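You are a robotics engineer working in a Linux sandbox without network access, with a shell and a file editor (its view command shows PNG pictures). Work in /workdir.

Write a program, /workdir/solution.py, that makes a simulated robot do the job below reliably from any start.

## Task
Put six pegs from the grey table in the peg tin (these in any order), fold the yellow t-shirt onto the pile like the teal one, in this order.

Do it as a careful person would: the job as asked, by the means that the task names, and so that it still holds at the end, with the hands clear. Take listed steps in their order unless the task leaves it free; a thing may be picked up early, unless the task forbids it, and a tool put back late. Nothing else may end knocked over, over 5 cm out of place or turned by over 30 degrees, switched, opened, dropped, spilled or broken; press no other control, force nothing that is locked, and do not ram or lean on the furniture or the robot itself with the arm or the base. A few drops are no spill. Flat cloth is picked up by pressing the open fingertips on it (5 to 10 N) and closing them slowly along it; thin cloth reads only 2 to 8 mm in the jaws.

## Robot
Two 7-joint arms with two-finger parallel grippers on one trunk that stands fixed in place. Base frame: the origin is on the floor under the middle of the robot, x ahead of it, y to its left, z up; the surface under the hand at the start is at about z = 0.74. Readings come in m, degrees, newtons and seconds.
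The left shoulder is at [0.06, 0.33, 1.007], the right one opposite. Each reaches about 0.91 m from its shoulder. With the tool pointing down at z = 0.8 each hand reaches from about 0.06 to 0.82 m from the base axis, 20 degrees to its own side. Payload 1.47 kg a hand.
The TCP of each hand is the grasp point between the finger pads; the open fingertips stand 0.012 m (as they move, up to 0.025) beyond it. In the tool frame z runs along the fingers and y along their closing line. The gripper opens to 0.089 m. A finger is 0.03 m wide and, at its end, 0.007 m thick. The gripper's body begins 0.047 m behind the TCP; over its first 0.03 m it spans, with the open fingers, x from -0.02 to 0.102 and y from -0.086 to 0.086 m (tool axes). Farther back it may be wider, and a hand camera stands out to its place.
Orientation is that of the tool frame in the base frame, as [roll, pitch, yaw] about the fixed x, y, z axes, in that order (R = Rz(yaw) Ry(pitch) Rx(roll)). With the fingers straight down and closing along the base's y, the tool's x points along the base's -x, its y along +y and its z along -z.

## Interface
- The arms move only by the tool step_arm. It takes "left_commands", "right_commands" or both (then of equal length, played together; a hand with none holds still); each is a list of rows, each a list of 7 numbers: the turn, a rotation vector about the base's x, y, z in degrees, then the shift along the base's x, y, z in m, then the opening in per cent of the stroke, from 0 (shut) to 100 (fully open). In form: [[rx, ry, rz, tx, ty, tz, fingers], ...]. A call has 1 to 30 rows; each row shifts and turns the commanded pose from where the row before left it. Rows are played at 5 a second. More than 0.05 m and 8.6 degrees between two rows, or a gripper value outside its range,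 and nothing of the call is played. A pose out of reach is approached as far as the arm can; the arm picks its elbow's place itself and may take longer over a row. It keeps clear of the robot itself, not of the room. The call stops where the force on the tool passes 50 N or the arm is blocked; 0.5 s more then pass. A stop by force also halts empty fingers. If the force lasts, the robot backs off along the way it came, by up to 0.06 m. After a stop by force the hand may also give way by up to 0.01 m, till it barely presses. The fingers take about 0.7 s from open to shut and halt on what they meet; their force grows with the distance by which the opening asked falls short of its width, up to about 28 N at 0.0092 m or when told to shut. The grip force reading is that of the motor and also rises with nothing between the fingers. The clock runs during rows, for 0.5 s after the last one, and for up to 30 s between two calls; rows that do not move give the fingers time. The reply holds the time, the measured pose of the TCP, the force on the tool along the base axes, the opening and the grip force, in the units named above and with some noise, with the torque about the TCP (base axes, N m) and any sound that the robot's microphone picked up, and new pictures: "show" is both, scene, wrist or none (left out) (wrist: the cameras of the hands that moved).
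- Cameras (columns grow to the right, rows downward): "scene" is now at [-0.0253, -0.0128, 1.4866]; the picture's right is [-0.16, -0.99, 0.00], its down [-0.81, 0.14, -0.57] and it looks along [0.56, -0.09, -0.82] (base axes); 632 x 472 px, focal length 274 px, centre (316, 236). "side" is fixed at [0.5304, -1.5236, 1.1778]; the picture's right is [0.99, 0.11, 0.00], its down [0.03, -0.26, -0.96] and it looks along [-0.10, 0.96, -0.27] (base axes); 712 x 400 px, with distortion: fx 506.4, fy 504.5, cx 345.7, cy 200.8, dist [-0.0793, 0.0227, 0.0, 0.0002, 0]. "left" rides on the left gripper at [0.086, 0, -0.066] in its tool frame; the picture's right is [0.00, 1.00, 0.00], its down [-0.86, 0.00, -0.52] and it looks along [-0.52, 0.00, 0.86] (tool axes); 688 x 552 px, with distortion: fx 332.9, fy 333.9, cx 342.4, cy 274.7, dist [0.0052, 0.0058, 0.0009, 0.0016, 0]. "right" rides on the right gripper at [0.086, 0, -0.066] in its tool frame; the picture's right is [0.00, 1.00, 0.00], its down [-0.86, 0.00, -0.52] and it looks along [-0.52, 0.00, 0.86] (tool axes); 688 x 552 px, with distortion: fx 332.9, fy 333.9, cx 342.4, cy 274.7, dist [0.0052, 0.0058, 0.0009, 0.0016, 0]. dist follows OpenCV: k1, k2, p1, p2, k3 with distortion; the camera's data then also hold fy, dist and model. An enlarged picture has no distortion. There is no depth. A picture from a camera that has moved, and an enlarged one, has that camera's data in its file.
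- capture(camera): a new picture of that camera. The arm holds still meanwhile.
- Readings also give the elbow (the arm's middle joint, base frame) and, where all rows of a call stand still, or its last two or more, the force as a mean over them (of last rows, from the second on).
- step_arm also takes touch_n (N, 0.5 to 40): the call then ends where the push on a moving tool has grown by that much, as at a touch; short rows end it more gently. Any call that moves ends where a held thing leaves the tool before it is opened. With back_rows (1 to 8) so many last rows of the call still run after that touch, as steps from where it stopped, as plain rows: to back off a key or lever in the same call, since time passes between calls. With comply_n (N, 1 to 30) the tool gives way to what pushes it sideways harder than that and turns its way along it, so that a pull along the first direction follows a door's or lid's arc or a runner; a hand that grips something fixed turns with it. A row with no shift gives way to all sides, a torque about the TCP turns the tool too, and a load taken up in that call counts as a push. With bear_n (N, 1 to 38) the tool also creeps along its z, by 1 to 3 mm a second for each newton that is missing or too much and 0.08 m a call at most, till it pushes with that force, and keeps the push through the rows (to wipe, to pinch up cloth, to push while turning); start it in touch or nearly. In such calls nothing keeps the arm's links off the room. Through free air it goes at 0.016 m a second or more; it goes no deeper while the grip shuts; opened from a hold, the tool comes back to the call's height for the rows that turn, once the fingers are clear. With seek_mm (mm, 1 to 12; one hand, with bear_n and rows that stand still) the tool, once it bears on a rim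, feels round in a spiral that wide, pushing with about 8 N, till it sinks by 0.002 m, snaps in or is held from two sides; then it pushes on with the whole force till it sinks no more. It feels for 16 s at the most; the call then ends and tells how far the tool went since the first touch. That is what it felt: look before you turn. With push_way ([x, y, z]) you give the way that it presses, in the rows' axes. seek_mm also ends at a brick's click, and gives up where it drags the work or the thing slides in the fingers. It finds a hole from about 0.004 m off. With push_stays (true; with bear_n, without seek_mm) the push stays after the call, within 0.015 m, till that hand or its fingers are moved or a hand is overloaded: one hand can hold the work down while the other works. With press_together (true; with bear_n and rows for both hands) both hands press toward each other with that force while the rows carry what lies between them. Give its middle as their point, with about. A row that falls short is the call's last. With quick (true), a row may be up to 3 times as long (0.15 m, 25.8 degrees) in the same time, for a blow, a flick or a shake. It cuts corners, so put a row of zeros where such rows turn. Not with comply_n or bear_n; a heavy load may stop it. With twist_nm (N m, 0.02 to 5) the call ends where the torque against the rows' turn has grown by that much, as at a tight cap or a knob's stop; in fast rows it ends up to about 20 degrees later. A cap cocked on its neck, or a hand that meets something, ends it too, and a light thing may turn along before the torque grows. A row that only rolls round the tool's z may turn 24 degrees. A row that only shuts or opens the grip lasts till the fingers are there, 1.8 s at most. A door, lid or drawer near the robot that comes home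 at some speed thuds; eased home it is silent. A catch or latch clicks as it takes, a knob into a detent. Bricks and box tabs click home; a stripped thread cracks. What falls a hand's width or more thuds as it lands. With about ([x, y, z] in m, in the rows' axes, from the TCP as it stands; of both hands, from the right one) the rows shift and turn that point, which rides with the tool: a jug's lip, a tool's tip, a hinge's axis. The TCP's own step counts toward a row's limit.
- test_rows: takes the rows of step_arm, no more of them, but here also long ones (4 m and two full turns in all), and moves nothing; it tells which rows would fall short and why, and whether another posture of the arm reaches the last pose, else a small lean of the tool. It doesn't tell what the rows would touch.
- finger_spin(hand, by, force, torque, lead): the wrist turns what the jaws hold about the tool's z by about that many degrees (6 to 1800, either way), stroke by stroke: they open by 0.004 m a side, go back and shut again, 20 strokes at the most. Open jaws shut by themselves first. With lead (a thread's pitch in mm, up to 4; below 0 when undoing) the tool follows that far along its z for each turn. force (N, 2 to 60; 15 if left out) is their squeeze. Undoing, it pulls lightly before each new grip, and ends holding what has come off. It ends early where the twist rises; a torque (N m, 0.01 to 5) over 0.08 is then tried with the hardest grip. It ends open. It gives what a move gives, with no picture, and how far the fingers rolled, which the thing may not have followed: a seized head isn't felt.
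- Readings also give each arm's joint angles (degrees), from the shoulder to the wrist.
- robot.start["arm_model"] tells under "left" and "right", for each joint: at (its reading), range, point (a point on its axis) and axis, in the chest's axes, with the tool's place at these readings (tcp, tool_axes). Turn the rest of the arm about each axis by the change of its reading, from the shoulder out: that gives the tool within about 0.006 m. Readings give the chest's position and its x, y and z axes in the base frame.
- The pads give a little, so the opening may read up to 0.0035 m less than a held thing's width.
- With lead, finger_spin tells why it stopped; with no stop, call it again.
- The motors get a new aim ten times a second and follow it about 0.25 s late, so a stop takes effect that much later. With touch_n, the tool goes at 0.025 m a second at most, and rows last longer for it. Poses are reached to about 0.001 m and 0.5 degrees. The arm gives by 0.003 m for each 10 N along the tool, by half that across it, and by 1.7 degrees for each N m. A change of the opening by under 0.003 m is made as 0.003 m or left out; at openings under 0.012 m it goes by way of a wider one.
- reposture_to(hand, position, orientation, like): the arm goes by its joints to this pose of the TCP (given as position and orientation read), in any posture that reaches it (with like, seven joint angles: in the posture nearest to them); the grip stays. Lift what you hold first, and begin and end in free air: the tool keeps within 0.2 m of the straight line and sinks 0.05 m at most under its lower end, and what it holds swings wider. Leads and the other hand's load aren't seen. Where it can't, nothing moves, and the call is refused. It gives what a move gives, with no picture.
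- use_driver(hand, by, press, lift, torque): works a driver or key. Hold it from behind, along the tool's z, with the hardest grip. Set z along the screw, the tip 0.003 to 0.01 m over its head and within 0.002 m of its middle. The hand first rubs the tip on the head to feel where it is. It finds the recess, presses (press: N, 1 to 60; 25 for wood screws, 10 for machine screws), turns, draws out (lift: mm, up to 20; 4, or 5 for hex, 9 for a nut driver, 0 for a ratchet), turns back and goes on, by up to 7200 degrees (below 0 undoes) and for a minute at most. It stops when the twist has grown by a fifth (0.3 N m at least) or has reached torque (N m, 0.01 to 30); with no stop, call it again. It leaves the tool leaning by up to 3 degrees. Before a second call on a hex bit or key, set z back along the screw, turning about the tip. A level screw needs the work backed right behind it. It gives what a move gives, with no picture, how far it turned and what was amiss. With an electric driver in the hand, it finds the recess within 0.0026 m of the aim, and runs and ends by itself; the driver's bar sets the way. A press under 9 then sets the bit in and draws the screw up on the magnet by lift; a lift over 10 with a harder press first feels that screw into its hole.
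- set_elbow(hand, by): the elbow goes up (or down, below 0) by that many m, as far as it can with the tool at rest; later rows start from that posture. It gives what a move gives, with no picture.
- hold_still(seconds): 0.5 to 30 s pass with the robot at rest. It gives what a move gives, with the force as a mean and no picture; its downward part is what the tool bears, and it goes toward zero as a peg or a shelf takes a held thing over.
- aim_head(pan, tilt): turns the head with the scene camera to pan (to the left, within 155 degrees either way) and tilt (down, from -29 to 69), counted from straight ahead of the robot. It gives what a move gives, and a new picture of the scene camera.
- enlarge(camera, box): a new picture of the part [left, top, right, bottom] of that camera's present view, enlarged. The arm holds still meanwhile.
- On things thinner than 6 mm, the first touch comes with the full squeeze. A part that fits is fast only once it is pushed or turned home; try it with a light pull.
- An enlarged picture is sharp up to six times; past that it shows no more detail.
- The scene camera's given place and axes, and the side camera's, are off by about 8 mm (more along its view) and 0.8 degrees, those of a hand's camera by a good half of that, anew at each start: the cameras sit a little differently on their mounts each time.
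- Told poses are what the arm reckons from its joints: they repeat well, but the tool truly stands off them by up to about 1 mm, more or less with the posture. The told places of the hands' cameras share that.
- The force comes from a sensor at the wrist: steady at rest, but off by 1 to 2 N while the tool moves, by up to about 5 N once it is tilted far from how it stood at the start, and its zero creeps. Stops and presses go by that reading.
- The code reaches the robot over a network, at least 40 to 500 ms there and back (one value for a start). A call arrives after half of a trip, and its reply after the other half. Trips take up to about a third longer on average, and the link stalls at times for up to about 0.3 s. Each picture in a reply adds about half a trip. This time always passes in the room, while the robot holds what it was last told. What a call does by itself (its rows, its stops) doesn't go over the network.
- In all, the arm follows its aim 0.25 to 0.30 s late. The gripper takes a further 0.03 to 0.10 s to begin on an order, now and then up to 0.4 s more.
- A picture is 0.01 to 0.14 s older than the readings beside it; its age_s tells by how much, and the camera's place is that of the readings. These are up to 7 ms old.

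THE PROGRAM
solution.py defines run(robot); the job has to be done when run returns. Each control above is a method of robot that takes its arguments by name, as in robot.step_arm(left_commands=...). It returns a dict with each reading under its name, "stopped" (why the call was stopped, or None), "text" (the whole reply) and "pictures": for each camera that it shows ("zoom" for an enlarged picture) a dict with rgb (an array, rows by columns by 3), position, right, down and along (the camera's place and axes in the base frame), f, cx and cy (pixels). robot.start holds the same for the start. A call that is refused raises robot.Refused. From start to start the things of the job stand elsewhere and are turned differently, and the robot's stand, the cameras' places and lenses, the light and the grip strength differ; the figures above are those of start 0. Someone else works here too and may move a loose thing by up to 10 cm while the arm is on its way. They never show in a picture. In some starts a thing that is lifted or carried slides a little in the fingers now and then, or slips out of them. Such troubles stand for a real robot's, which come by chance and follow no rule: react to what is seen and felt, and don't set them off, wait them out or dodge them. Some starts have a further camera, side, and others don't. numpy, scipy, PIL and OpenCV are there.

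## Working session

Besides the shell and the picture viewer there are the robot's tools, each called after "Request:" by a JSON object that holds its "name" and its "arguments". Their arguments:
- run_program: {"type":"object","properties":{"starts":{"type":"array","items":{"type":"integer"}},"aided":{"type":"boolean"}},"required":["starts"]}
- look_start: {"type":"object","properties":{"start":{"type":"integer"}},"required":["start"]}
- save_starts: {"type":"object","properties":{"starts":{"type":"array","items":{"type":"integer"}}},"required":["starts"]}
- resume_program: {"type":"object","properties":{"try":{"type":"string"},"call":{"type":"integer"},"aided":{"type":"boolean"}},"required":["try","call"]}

Start 0 reads:
time_s: 0.0
left_position: [0.4264, 0.1805, 1.0307]
left_orientation: [-180.0, 0.0, -179.9]
left_ft_force: [0.0, 0.0, 0.0]
left_moment: [0.0, 0.0, 0.0]
left_opening: 0.0888
left_finger_force: 0.0
left_joint angles: [39.1, -16.6, -14.8, 122.9, -4.4, 73.2, -153.8]
left_elbow: [0.041, 0.363, 1.3019]
right_position: [0.3847, -0.2569, 1.0532]
right_orientation: [-180.0, 0.1, 180.0]
right_ft_force: [0.0, 0.0, 0.0]
right_moment: [0.0, 0.0, 0.0]
right_opening: 0.0888
right_finger_force: 0.0
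right_joint angles: [73.3, -43.7, -42.3, 127.9, -27.8, 87.6, -138.9]
right_elbow: [0.0442, -0.5071, 1.2461]
chest position: [-0.0002, -0.0002, 1.0069]
chest axes: [[1.0, 0.0004, 0.0], [-0.0004, 1.0, 0.0], [0.0, 0.0, 1.0]]
head pan, tilt: [-9.5, 55.3]
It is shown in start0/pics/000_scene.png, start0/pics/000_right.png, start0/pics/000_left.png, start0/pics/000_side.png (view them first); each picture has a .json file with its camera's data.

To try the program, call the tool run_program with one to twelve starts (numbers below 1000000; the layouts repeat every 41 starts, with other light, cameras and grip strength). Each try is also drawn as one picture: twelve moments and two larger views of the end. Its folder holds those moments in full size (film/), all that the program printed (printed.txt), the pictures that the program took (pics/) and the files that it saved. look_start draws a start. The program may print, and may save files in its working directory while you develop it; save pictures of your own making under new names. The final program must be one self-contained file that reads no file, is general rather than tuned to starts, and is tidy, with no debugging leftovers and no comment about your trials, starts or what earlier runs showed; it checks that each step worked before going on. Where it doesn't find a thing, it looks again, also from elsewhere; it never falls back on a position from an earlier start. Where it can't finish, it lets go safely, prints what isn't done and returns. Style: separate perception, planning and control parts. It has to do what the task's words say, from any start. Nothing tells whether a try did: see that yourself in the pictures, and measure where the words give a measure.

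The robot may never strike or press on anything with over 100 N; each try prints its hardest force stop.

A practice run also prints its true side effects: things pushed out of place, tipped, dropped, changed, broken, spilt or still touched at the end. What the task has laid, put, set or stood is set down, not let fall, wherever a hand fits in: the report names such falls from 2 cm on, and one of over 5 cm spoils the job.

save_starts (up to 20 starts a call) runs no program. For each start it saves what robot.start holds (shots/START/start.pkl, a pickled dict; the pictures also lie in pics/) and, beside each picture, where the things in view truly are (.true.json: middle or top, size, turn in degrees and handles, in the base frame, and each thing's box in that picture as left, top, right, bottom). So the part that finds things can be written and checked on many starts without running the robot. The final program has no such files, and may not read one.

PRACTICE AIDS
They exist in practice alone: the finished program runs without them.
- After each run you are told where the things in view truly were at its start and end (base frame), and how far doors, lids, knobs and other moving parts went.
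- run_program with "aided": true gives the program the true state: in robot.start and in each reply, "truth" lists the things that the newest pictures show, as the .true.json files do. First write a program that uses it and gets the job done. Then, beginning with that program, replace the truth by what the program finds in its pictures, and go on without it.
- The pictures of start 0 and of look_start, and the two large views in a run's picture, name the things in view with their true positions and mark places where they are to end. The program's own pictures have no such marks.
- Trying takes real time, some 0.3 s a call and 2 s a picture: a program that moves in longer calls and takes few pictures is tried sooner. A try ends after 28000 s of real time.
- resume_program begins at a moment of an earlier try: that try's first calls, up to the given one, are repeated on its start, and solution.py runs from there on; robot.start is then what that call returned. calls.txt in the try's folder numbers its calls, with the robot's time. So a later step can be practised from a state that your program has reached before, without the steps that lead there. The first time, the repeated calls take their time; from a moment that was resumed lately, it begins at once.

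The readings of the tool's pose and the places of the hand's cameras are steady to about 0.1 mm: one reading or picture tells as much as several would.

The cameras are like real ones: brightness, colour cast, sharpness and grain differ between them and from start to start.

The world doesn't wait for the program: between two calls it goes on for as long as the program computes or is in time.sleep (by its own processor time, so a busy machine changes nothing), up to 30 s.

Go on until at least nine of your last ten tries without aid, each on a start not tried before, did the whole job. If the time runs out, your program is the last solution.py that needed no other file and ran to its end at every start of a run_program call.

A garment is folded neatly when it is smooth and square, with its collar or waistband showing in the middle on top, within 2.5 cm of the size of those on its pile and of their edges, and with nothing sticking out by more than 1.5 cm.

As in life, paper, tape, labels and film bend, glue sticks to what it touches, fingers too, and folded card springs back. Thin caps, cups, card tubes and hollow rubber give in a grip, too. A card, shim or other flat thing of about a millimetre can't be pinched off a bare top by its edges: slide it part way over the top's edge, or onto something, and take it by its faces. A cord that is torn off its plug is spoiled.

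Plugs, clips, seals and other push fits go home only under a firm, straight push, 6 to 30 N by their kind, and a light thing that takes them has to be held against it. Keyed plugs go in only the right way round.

```bash
cd /workdir; ls -laR . | head -50; cat start0/pics/*.json; nproc; free -g; python3 -c "import sys; print(sys.version)"; pip list 2>/dev/null
```

```text
.:
total 16
drwxr-xr-x  4 agent agent 4096 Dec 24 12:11 .
drwxr-xr-x 22 root  root  4096 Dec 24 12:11 ..
drwxr-xr-x  2 agent agent 4096 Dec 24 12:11 pics
drwxr-xr-x  3 agent agent 4096 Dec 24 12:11 start0

./pics:
total 8
drwxr-xr-x 2 agent agent 4096 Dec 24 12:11 .
drwxr-xr-x 4 agent agent 4096 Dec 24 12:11 ..

./start0:
total 12
drwxr-xr-x 3 agent agent 4096 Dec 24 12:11 .
drwxr-xr-x 4 agent agent 4096 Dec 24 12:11 ..
drwxr-xr-x 2 agent agent 4096 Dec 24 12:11 pics

./start0/pics:
total 1820
drwxr-xr-x 2 agent agent   4096 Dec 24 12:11 .
drwxr-xr-x 3 agent agent   4096 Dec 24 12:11 ..
-rw-r--r-- 1 agent agent    271 Jan  1  1970 000_left.json
-rw-r--r-- 1 agent agent 515298 Jan  1  1970 000_left.png
-rw-r--r-- 1 agent agent    274 Jan  1  1970 000_right.json
-rw-r--r-- 1 agent agent 525896 Jan  1  1970 000_right.png
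-rw-r--r-- 1 agent agent    200 Jan  1  1970 000_scene.json
-rw-r--r-- 1 agent agent 412430 Jan  1  1970 000_scene.png
-rw-r--r-- 1 agent agent    273 Jan  1  1970 000_side.json
-rw-r--r-- 1 agent agent 377269 Jan  1  1970 000_side.png
{"position": [0.339, 0.1794, 1.0979], "right": [-0.0004, 1.0, 0.0001], "down": [0.8557, 0.0002, 0.5175], "along": [0.5175, 0.0003, -0.8557], "f": 332.9, "cx": 342.4, "cy": 274.7, "fy": 333.9, "dist": [0.0052, 0.0058, 0.0009, 0.0016, 0], "model": "radial", "age_s": 0.046}{"position": [0.299, -0.2575, 1.1199], "right": [0.0007, 1.0, -0.0009], "down": [0.8556, -0.0001, 0.5176], "along": [0.5176, -0.0011, -0.8556], "f": 332.9, "cx": 342.4, "cy": 274.7, "fy": 333.9, "dist": [0.0052, 0.0058, 0.0009, 0.0016, 0], "model": "radial", "age_s": 0.038}{"position": [-0.0253, -0.0128, 1.4866], "right": [-0.1644, -0.9864, 0.0], "down": [-0.811, 0.1352, -0.5692], "along": [0.5614, -0.0936, -0.8222], "f": 274.1, "cx": 316.0, "cy": 236.0, "age_s": 0.027}{"position": [0.5304, -1.5236, 1.1778], "right": [0.9942, 0.1075, 0.0], "down": [0.0285, -0.2639, -0.9641], "along": [-0.1036, 0.9585, -0.2654], "f": 506.4, "cx": 345.7, "cy": 200.8, "fy": 504.5, "dist": [-0.0793, 0.0227, 0.0, 0.0002, 0], "model": "radial", "age_s": 0.064}2
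               total        used        free      shared  buff/cache   available
Mem:               3           0           3           0           0           3
Swap:              0           0           0
3.13.15 (main, Aug  5 2026, 12:25:43) [GCC 15.3.0]
```

View /workdir/start0/pics/000_scene.png

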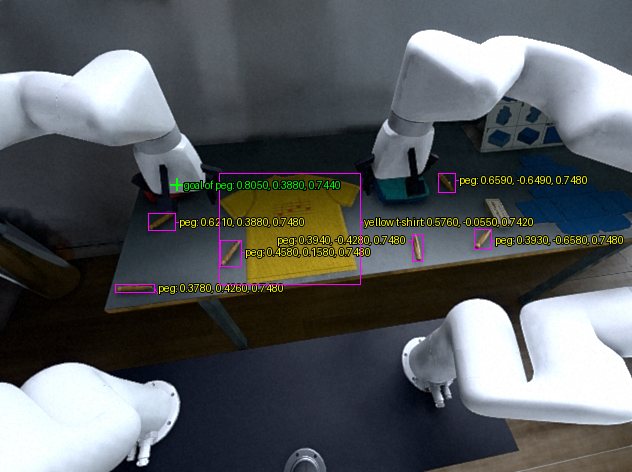

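View /workdir/start0/pics/000_right.png

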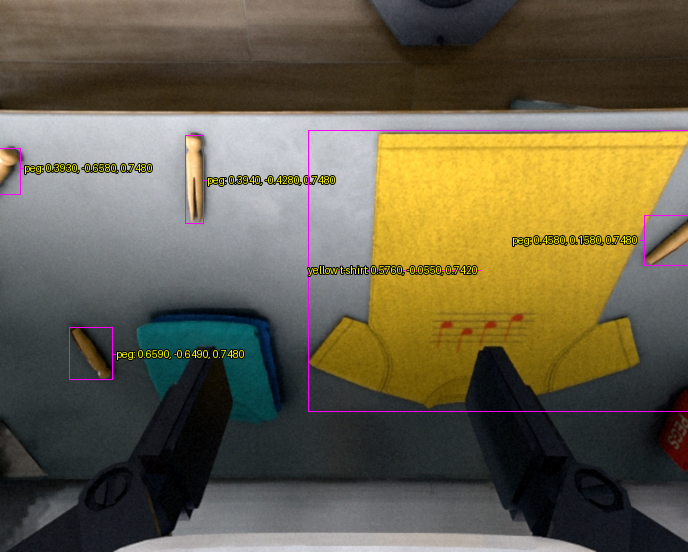

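View /workdir/start0/pics/000_left.png

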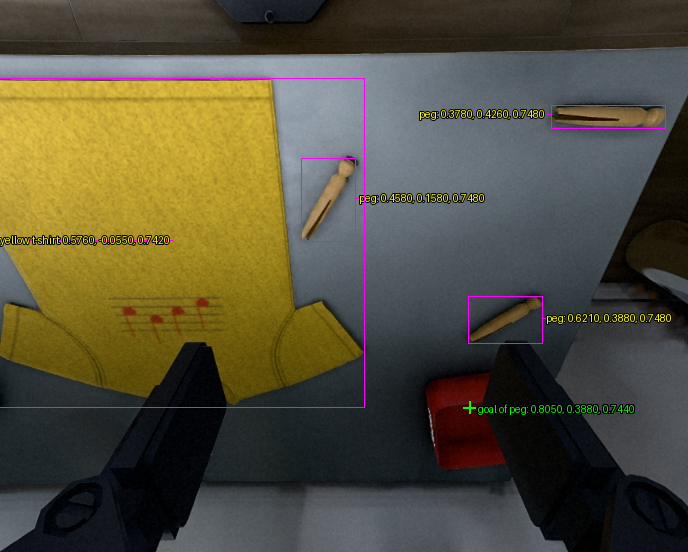

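View /workdir/start0/pics/000_side.png

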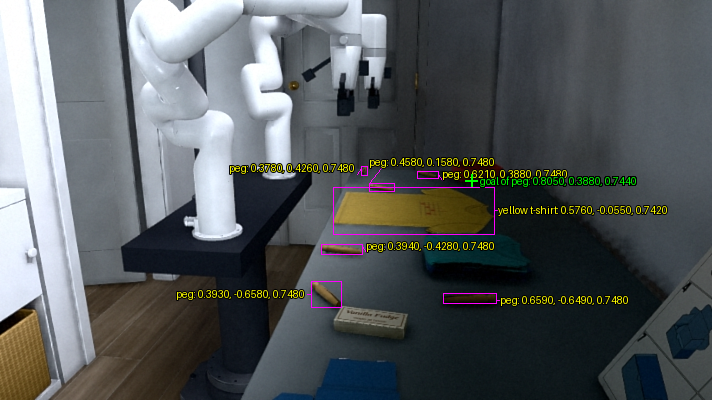

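Request:
{"name": "save_starts", "arguments": {"starts": [0,1,2,3,4,5,6,7,8,9,10,11,12,13,14,15,16,17,18,19]}}

```text
shots/0: start.pkl, pics/000_scene.true.json, pics/000_right.true.json, pics/000_left.true.json, pics/000_side.true.json
shots/1: start.pkl, pics/000_scene.true.json, pics/000_right.true.json, pics/000_left.true.json, pics/000_side.true.json
shots/2: start.pkl, pics/000_scene.true.json, pics/000_right.true.json, pics/000_left.true.json, pics/000_side.true.json
shots/3: start.pkl, pics/000_scene.true.json, pics/000_right.true.json, pics/000_left.true.json, pics/000_side.true.json
shots/4: start.pkl, pics/000_scene.true.json, pics/000_right.true.json, pics/000_left.true.json, pics/000_side.true.json
shots/5: start.pkl, pics/000_scene.true.json, pics/000_right.true.json, pics/000_left.true.json, pics/000_side.true.json
shots/6: start.pkl, pics/000_scene.true.json, pics/000_right.true.json, pics/000_left.true.json, pics/000_side.true.json
shots/7: start.pkl, pics/000_scene.true.json, pics/000_right.true.json, pics/000_left.true.json, pics/000_side.true.json
shots/8: start.pkl, pics/000_scene.true.json, pics/000_right.true.json, pics/000_left.true.json, pics/000_side.true.json
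shots/9: start.pkl, pics/000_scene.true.json, pics/000_right.true.json, pics/000_left.true.json, pics/000_side.true.json
shots/10: start.pkl, pics/000_scene.true.json, pics/000_right.true.json, pics/000_left.true.json, pics/000_side.true.json
shots/11: start.pkl, pics/000_scene.true.json, pics/000_right.true.json, pics/000_left.true.json, pics/000_side.true.json
shots/12: start.pkl, pics/000_scene.true.json, pics/000_right.true.json, pics/000_left.true.json, pics/000_side.true.json
shots/13: start.pkl, pics/000_scene.true.json, pics/000_right.true.json, pics/000_left.true.json, pics/000_side.true.json
shots/14: start.pkl, pics/000_scene.true.json, pics/000_right.true.json, pics/000_left.true.json, pics/000_side.true.json
shots/15: start.pkl, pics/000_scene.true.json, pics/000_right.true.json, pics/000_left.true.json, pics/000_side.true.json
shots/16: start.pkl, pics/000_scene.true.json, pics/000_right.true.json, pics/000_left.true.json, pics/000_side.true.json
shots/17: start.pkl, pics/000_scene.true.json, pics/000_right.true.json, pics/000_left.true.json, pics/000_side.true.json
shots/18: start.pkl, pics/000_scene.true.json, pics/000_right.true.json, pics/000_left.true.json, pics/000_side.true.json
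shots/19: start.pkl, pics/000_scene.true.json, pics/000_right.true.json, pics/000_left.true.json, pics/000_side.true.json
```

```bash
cd /workdir; ls -R shots/0; cat shots/0/pics/000_scene.true.json; echo; cat shots/0/pics/000_right.true.json; python3 -c "
import pickle
d=pickle.load(open('shots/0/start.pkl','rb'))
for k,v in d.items():
    if k=='pictures':
        for c,p in v.items(): print(c,{a:(b if a!='rgb' else b.shape) for a,b in p.items()})
    else: print(k,repr(v))
"; python3 -c "
import numpy,scipy,cv2,PIL
print(numpy.__version__,scipy.__version__,cv2.__version__,PIL.__version__)
import importlib
for m in ['mujoco','matplotlib','skimage','sklearn','torch','numba']:
    try: importlib.import_module(m); print(m,'ok')
    except Exception as e: print(m,'no')
"; which gcc cc g++
```

```text
shots/0:
pics
start.pkl

shots/0/pics:
000_left.json
000_left.png
000_left.true.json
000_right.json
000_right.png
000_right.true.json
000_scene.json
000_scene.png
000_scene.true.json
000_side.json
000_side.png
000_side.true.json
{"time_s": 0.0, "things": [{"name": "peg", "centre": [0.659, -0.649, 0.748], "size": [0.098, 0.015, 0.015], "yaw": 8.0, "tilt": 0, "foot_top_z": [0.74, 0.755], "box": [438, 173, 455, 192]}, {"name": "peg tin", "top": [0.805, 0.388, 0.744], "size": [0.154, 0.144], "yaw": 12.0}, {"name": "peg", "centre": [0.393, -0.658, 0.748], "size": [0.098, 0.015, 0.015], "yaw": 127.0, "tilt": 0, "foot_top_z": [0.74, 0.755], "box": [474, 229, 491, 249]}, {"name": "peg", "centre": [0.378, 0.426, 0.748], "size": [0.098, 0.015, 0.015], "yaw": 87.0, "tilt": 0, "foot_top_z": [0.74, 0.755], "box": [115, 284, 154, 292]}, {"name": "peg", "centre": [0.621, 0.388, 0.748], "size": [0.098, 0.015, 0.015], "yaw": 132.0, "tilt": 0, "foot_top_z": [0.74, 0.755], "box": [148, 213, 175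, 230]}, {"name": "peg", "centre": [0.458, 0.158, 0.748], "size": [0.098, 0.015, 0.015], "yaw": 148.0, "tilt": 0, "foot_top_z": [0.74, 0.755], "box": [220, 240, 241, 266]}, {"name": "peg", "centre": [0.394, -0.428, 0.748], "size": [0.098, 0.015, 0.015], "yaw": 169.0, "tilt": 0, "foot_top_z": [0.74, 0.755], "box": [412, 234, 422, 261]}, {"name": "yellow t-shirt", "centre": [0.576, -0.055, 0.742], "corners": [[0.344, 0.112, 0.742], [0.345, -0.221, 0.742], [0.691, -0.307, 0.743], [0.691, 0.198, 0.743]], "top_z": 0.748, "own_corners": [[0.344, 0.112, 0.742], [0.345, -0.221, 0.742], [0.691, -0.307, 0.743], [0.691, 0.198, 0.743]], "lies_open": 1.0, "neck": [0.779, -0.055, 0.742], "box": [219, 173, 360, 284]}]}
{"time_s": 0.0, "things": [{"name": "peg", "centre": [0.659, -0.649, 0.748], "size": [0.098, 0.015, 0.015], "yaw": 8.0, "tilt": 0, "foot_top_z": [0.74, 0.755], "box": [69, 327, 112, 379]}, {"name": "peg tin", "top": [0.805, 0.388, 0.744], "size": [0.154, 0.144], "yaw": 12.0}, {"name": "peg", "centre": [0.393, -0.658, 0.748], "size": [0.098, 0.015, 0.015], "yaw": 127.0, "tilt": 0, "foot_top_z": [0.74, 0.755], "box": [-9, 148, 20, 194]}, {"name": "peg", "centre": [0.378, 0.426, 0.748], "size": [0.098, 0.015, 0.015], "yaw": 87.0, "tilt": 0, "foot_top_z": [0.74, 0.755]}, {"name": "peg", "centre": [0.621, 0.388, 0.748], "size": [0.098, 0.015, 0.015], "yaw": 132.0, "tilt": 0, "foot_top_z": [0.74, 0.755]}, {"name": "peg", "centre": [0.458, 0.158, 0.748], "size": [0.098, 0.015, 0.015], "yaw": 148.0, "tilt": 0, "foot_top_z": [0.74, 0.755], "box": [644, 215, 697, 265]}, {"name": "peg", "centre": [0.394, -0.428, 0.748], "size": [0.098, 0.015, 0.015], "yaw": 169.0, "tilt": 0, "foot_top_z": [0.74, 0.755], "box": [185, 135, 203, 223]}, {"name": "yellow t-shirt", "centre": [0.576, -0.055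, 0.742], "corners": [[0.344, 0.112, 0.742], [0.345, -0.221, 0.742], [0.691, -0.307, 0.743], [0.691, 0.198, 0.743]], "top_z": 0.748, "own_corners": [[0.344, 0.112, 0.742], [0.345, -0.221, 0.742], [0.691, -0.307, 0.743], [0.691, 0.198, 0.743]], "lies_open": 1.0, "neck": [0.779, -0.055, 0.742], "box": [308, 130, 695, 411]}]}stopped None
text 'time_s: 0.0\nleft_position: [0.4264, 0.1805, 1.0307]\nleft_orientation: [-180.0, 0.0, -179.9]\nleft_ft_force: [0.0, 0.0, 0.0]\nleft_moment: [0.0, 0.0, 0.0]\nleft_opening: 0.0888\nleft_finger_force: 0.0\nleft_joint angles: [39.1, -16.6, -14.8, 122.9, -4.4, 73.2, -153.8]\nleft_elbow: [0.041, 0.363, 1.3019]\nright_position: [0.3847, -0.2569, 1.0532]\nright_orientation: [-180.0, 0.1, 180.0]\nright_ft_force: [0.0, 0.0, 0.0]\nright_moment: [0.0, 0.0, 0.0]\nright_opening: 0.0888\nright_finger_force: 0.0\nright_joint angles: [73.3, -43.7, -42.3, 127.9, -27.8, 87.6, -138.9]\nright_elbow: [0.0442, -0.5071, 1.2461]\nchest position: [-0.0002, -0.0002, 1.0069]\nchest axes: [[1.0, 0.0004, 0.0], [-0.0004, 1.0, 0.0], [0.0, 0.0, 1.0]]\nhead pan, tilt: [-9.5, 55.3]'
time_s 0.0
left_position [0.4264, 0.1805, 1.0307]
left_orientation [-180.0, 0.0, -179.9]
left_ft_force [0.0, 0.0, 0.0]
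left_moment [0.0, 0.0, 0.0]
left_opening 0.0888
left_finger_force 0.0
left_joint angles [39.1, -16.6, -14.8, 122.9, -4.4, 73.2, -153.8]
left_elbow [0.041, 0.363, 1.3019]
right_position [0.3847, -0.2569, 1.0532]
right_orientation [-180.0, 0.1, 180.0]
right_ft_force [0.0, 0.0, 0.0]
right_moment [0.0, 0.0, 0.0]
right_opening 0.0888
right_finger_force 0.0
right_joint angles [73.3, -43.7, -42.3, 127.9, -27.8, 87.6, -138.9]
right_elbow [0.0442, -0.5071, 1.2461]
chest position [-0.0002, -0.0002, 1.0069]
chest axes [[1.0, 0.0004, 0.0], [-0.0004, 1.0, 0.0], [0.0, 0.0, 1.0]]
head pan, tilt [-9.5, 55.3]
scene {'position': array([-0.0253, -0.0128,  1.4866]), 'right': array([-0.1644, -0.9864,  0.    ]), 'down': array([-0.811 ,  0.1352, -0.5692]), 'along': array([ 0.5614, -0.0936, -0.8222]), 'f': 274.1, 'cx': 316.0, 'cy': 236.0, 'age_s': 0.027, 'rgb': (472, 632, 3)}
right {'position': array([ 0.299 , -0.2575,  1.1199]), 'right': array([ 7.e-04,  1.e+00, -9.e-04]), 'down': array([ 8.556e-01, -1.000e-04,  5.176e-01]), 'along': array([ 0.5176, -0.0011, -0.8556]), 'f': 332.9, 'cx': 342.4, 'cy': 274.7, 'fy': 333.9, 'dist': array([0.0052, 0.0058, 0.0009, 0.0016, 0.    ]), 'model': 'radial', 'age_s': 0.038, 'rgb': (552, 688, 3)}
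left {'position': array([0.339 , 0.1794, 1.0979]), 'right': array([-4.e-04,  1.e+00,  1.e-04]), 'down': array([8.557e-01, 2.000e-04, 5.175e-01]), 'along': array([ 5.175e-01,  3.000e-04, -8.557e-01]), 'f': 332.9, 'cx': 342.4, 'cy': 274.7, 'fy': 333.9, 'dist': array([0.0052, 0.0058, 0.0009, 0.0016, 0.    ]), 'model': 'radial', 'age_s': 0.046, 'rgb': (552, 688, 3)}
side {'position': array([ 0.5304, -1.5236,  1.1778]), 'right': array([0.9942, 0.1075, 0.    ]), 'down': array([ 0.0285, -0.2639, -0.9641]), 'along': array([-0.1036,  0.9585, -0.2654]), 'f': 506.4, 'cx': 345.7, 'cy': 200.8, 'fy': 504.5, 'dist': array([-0.0793,  0.0227,  0.    ,  0.0002,  0.    ]), 'model': 'radial', 'age_s': 0.064, 'rgb': (400, 712, 3)}
arm_model {'left': {'at': [39.06, -16.64, -14.79, 122.93, -4.43, 73.21, -153.81], 'range': [[-175.0, 175.0], [-116.0, 118.0], [-175.0, 175.0], [-3.0, 181.0], [-175.0, 175.0], [-95.0, 178.0], [-175.0, 175.0]], 'point': [[0.06, 0.33, 0.0], [0.06, 0.33, 0.0], [-0.0051, 0.3829, 0.2807], [0.0411, 0.3626, 0.2953], [0.3581, 0.2137, 0.2705], [0.3581, 0.2137, 0.2705], [0.4264, 0.1803, 0.1735]], 'axis': [[0.0, 0.0, -1.0], [0.6301, 0.7765, 0.0], [0.2223, -0.1804, -0.9581], [0.4193, 0.9049, -0.0731], [-0.8597, 0.4216, 0.2884], [0.4406, 0.8977, 0.0009], [-0.0009, -0.0006, 1.0]], 'slides': [False, False, False, False, False, False, False], 'tcp': [0.4266, 0.1804, 0.0237], 'tool_axes': [[-1.0, -0.0009, -0.0009], [-0.0009, 1.0, 0.0006], [0.0009, 0.0006, -1.0]]}, 'right': {'at': [73.27, -43.68, -42.31, 127.92, -27.79, 87.58, -138.85], 'range': [[-175.0, 175.0], [-116.0, 118.0], [-175.0, 175.0], [-3.0, 181.0], [-175.0, 175.0], [-95.0, 178.0], [-175.0, 175.0]], 'point': [[0.06, -0.33, 0.0], [0.06, -0.33, 0.0], [0.0017, -0.5238, 0.2119], [0.0437, -0.5071, 0.2387], [0.3272, -0.3071, 0.293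], [0.3272, -0.3071, 0.293], [0.3845, -0.2571, 0.196]], 'axis': [[0.0, 0.0, 1.0], [-0.9577, 0.2879, 0.0], [-0.1988, -0.6614, 0.7232], [-0.568, 0.6791, 0.4649], [0.7522, 0.6576, -0.0416], [-0.6582, 0.7528, -0.001], [0.0011, -0.0003, -1.0]], 'slides': [False, False, False, False, False, False, False], 'tcp': [0.3847, -0.2572, 0.0462], 'tool_axes': [[-1.0, -0.0002, -0.0011], [-0.0002, 1.0, -0.0003], [0.0011, -0.0003, -1.0]]}}
2.3.5 1.16.1 4.12.0 12.3.0
mujoco ok
matplotlib no
skimage no
sklearn no
torch no
numba nowhich: no gcc in (/usr/local/sbin:/usr/local/bin:/usr/sbin:/usr/bin:/sbin:/bin)
which: no cc in (/usr/local/sbin:/usr/local/bin:/usr/sbin:/usr/bin:/sbin:/bin)
which: no g++ in (/usr/local/sbin:/usr/local/bin:/usr/sbin:/usr/bin:/sbin:/bin)
```

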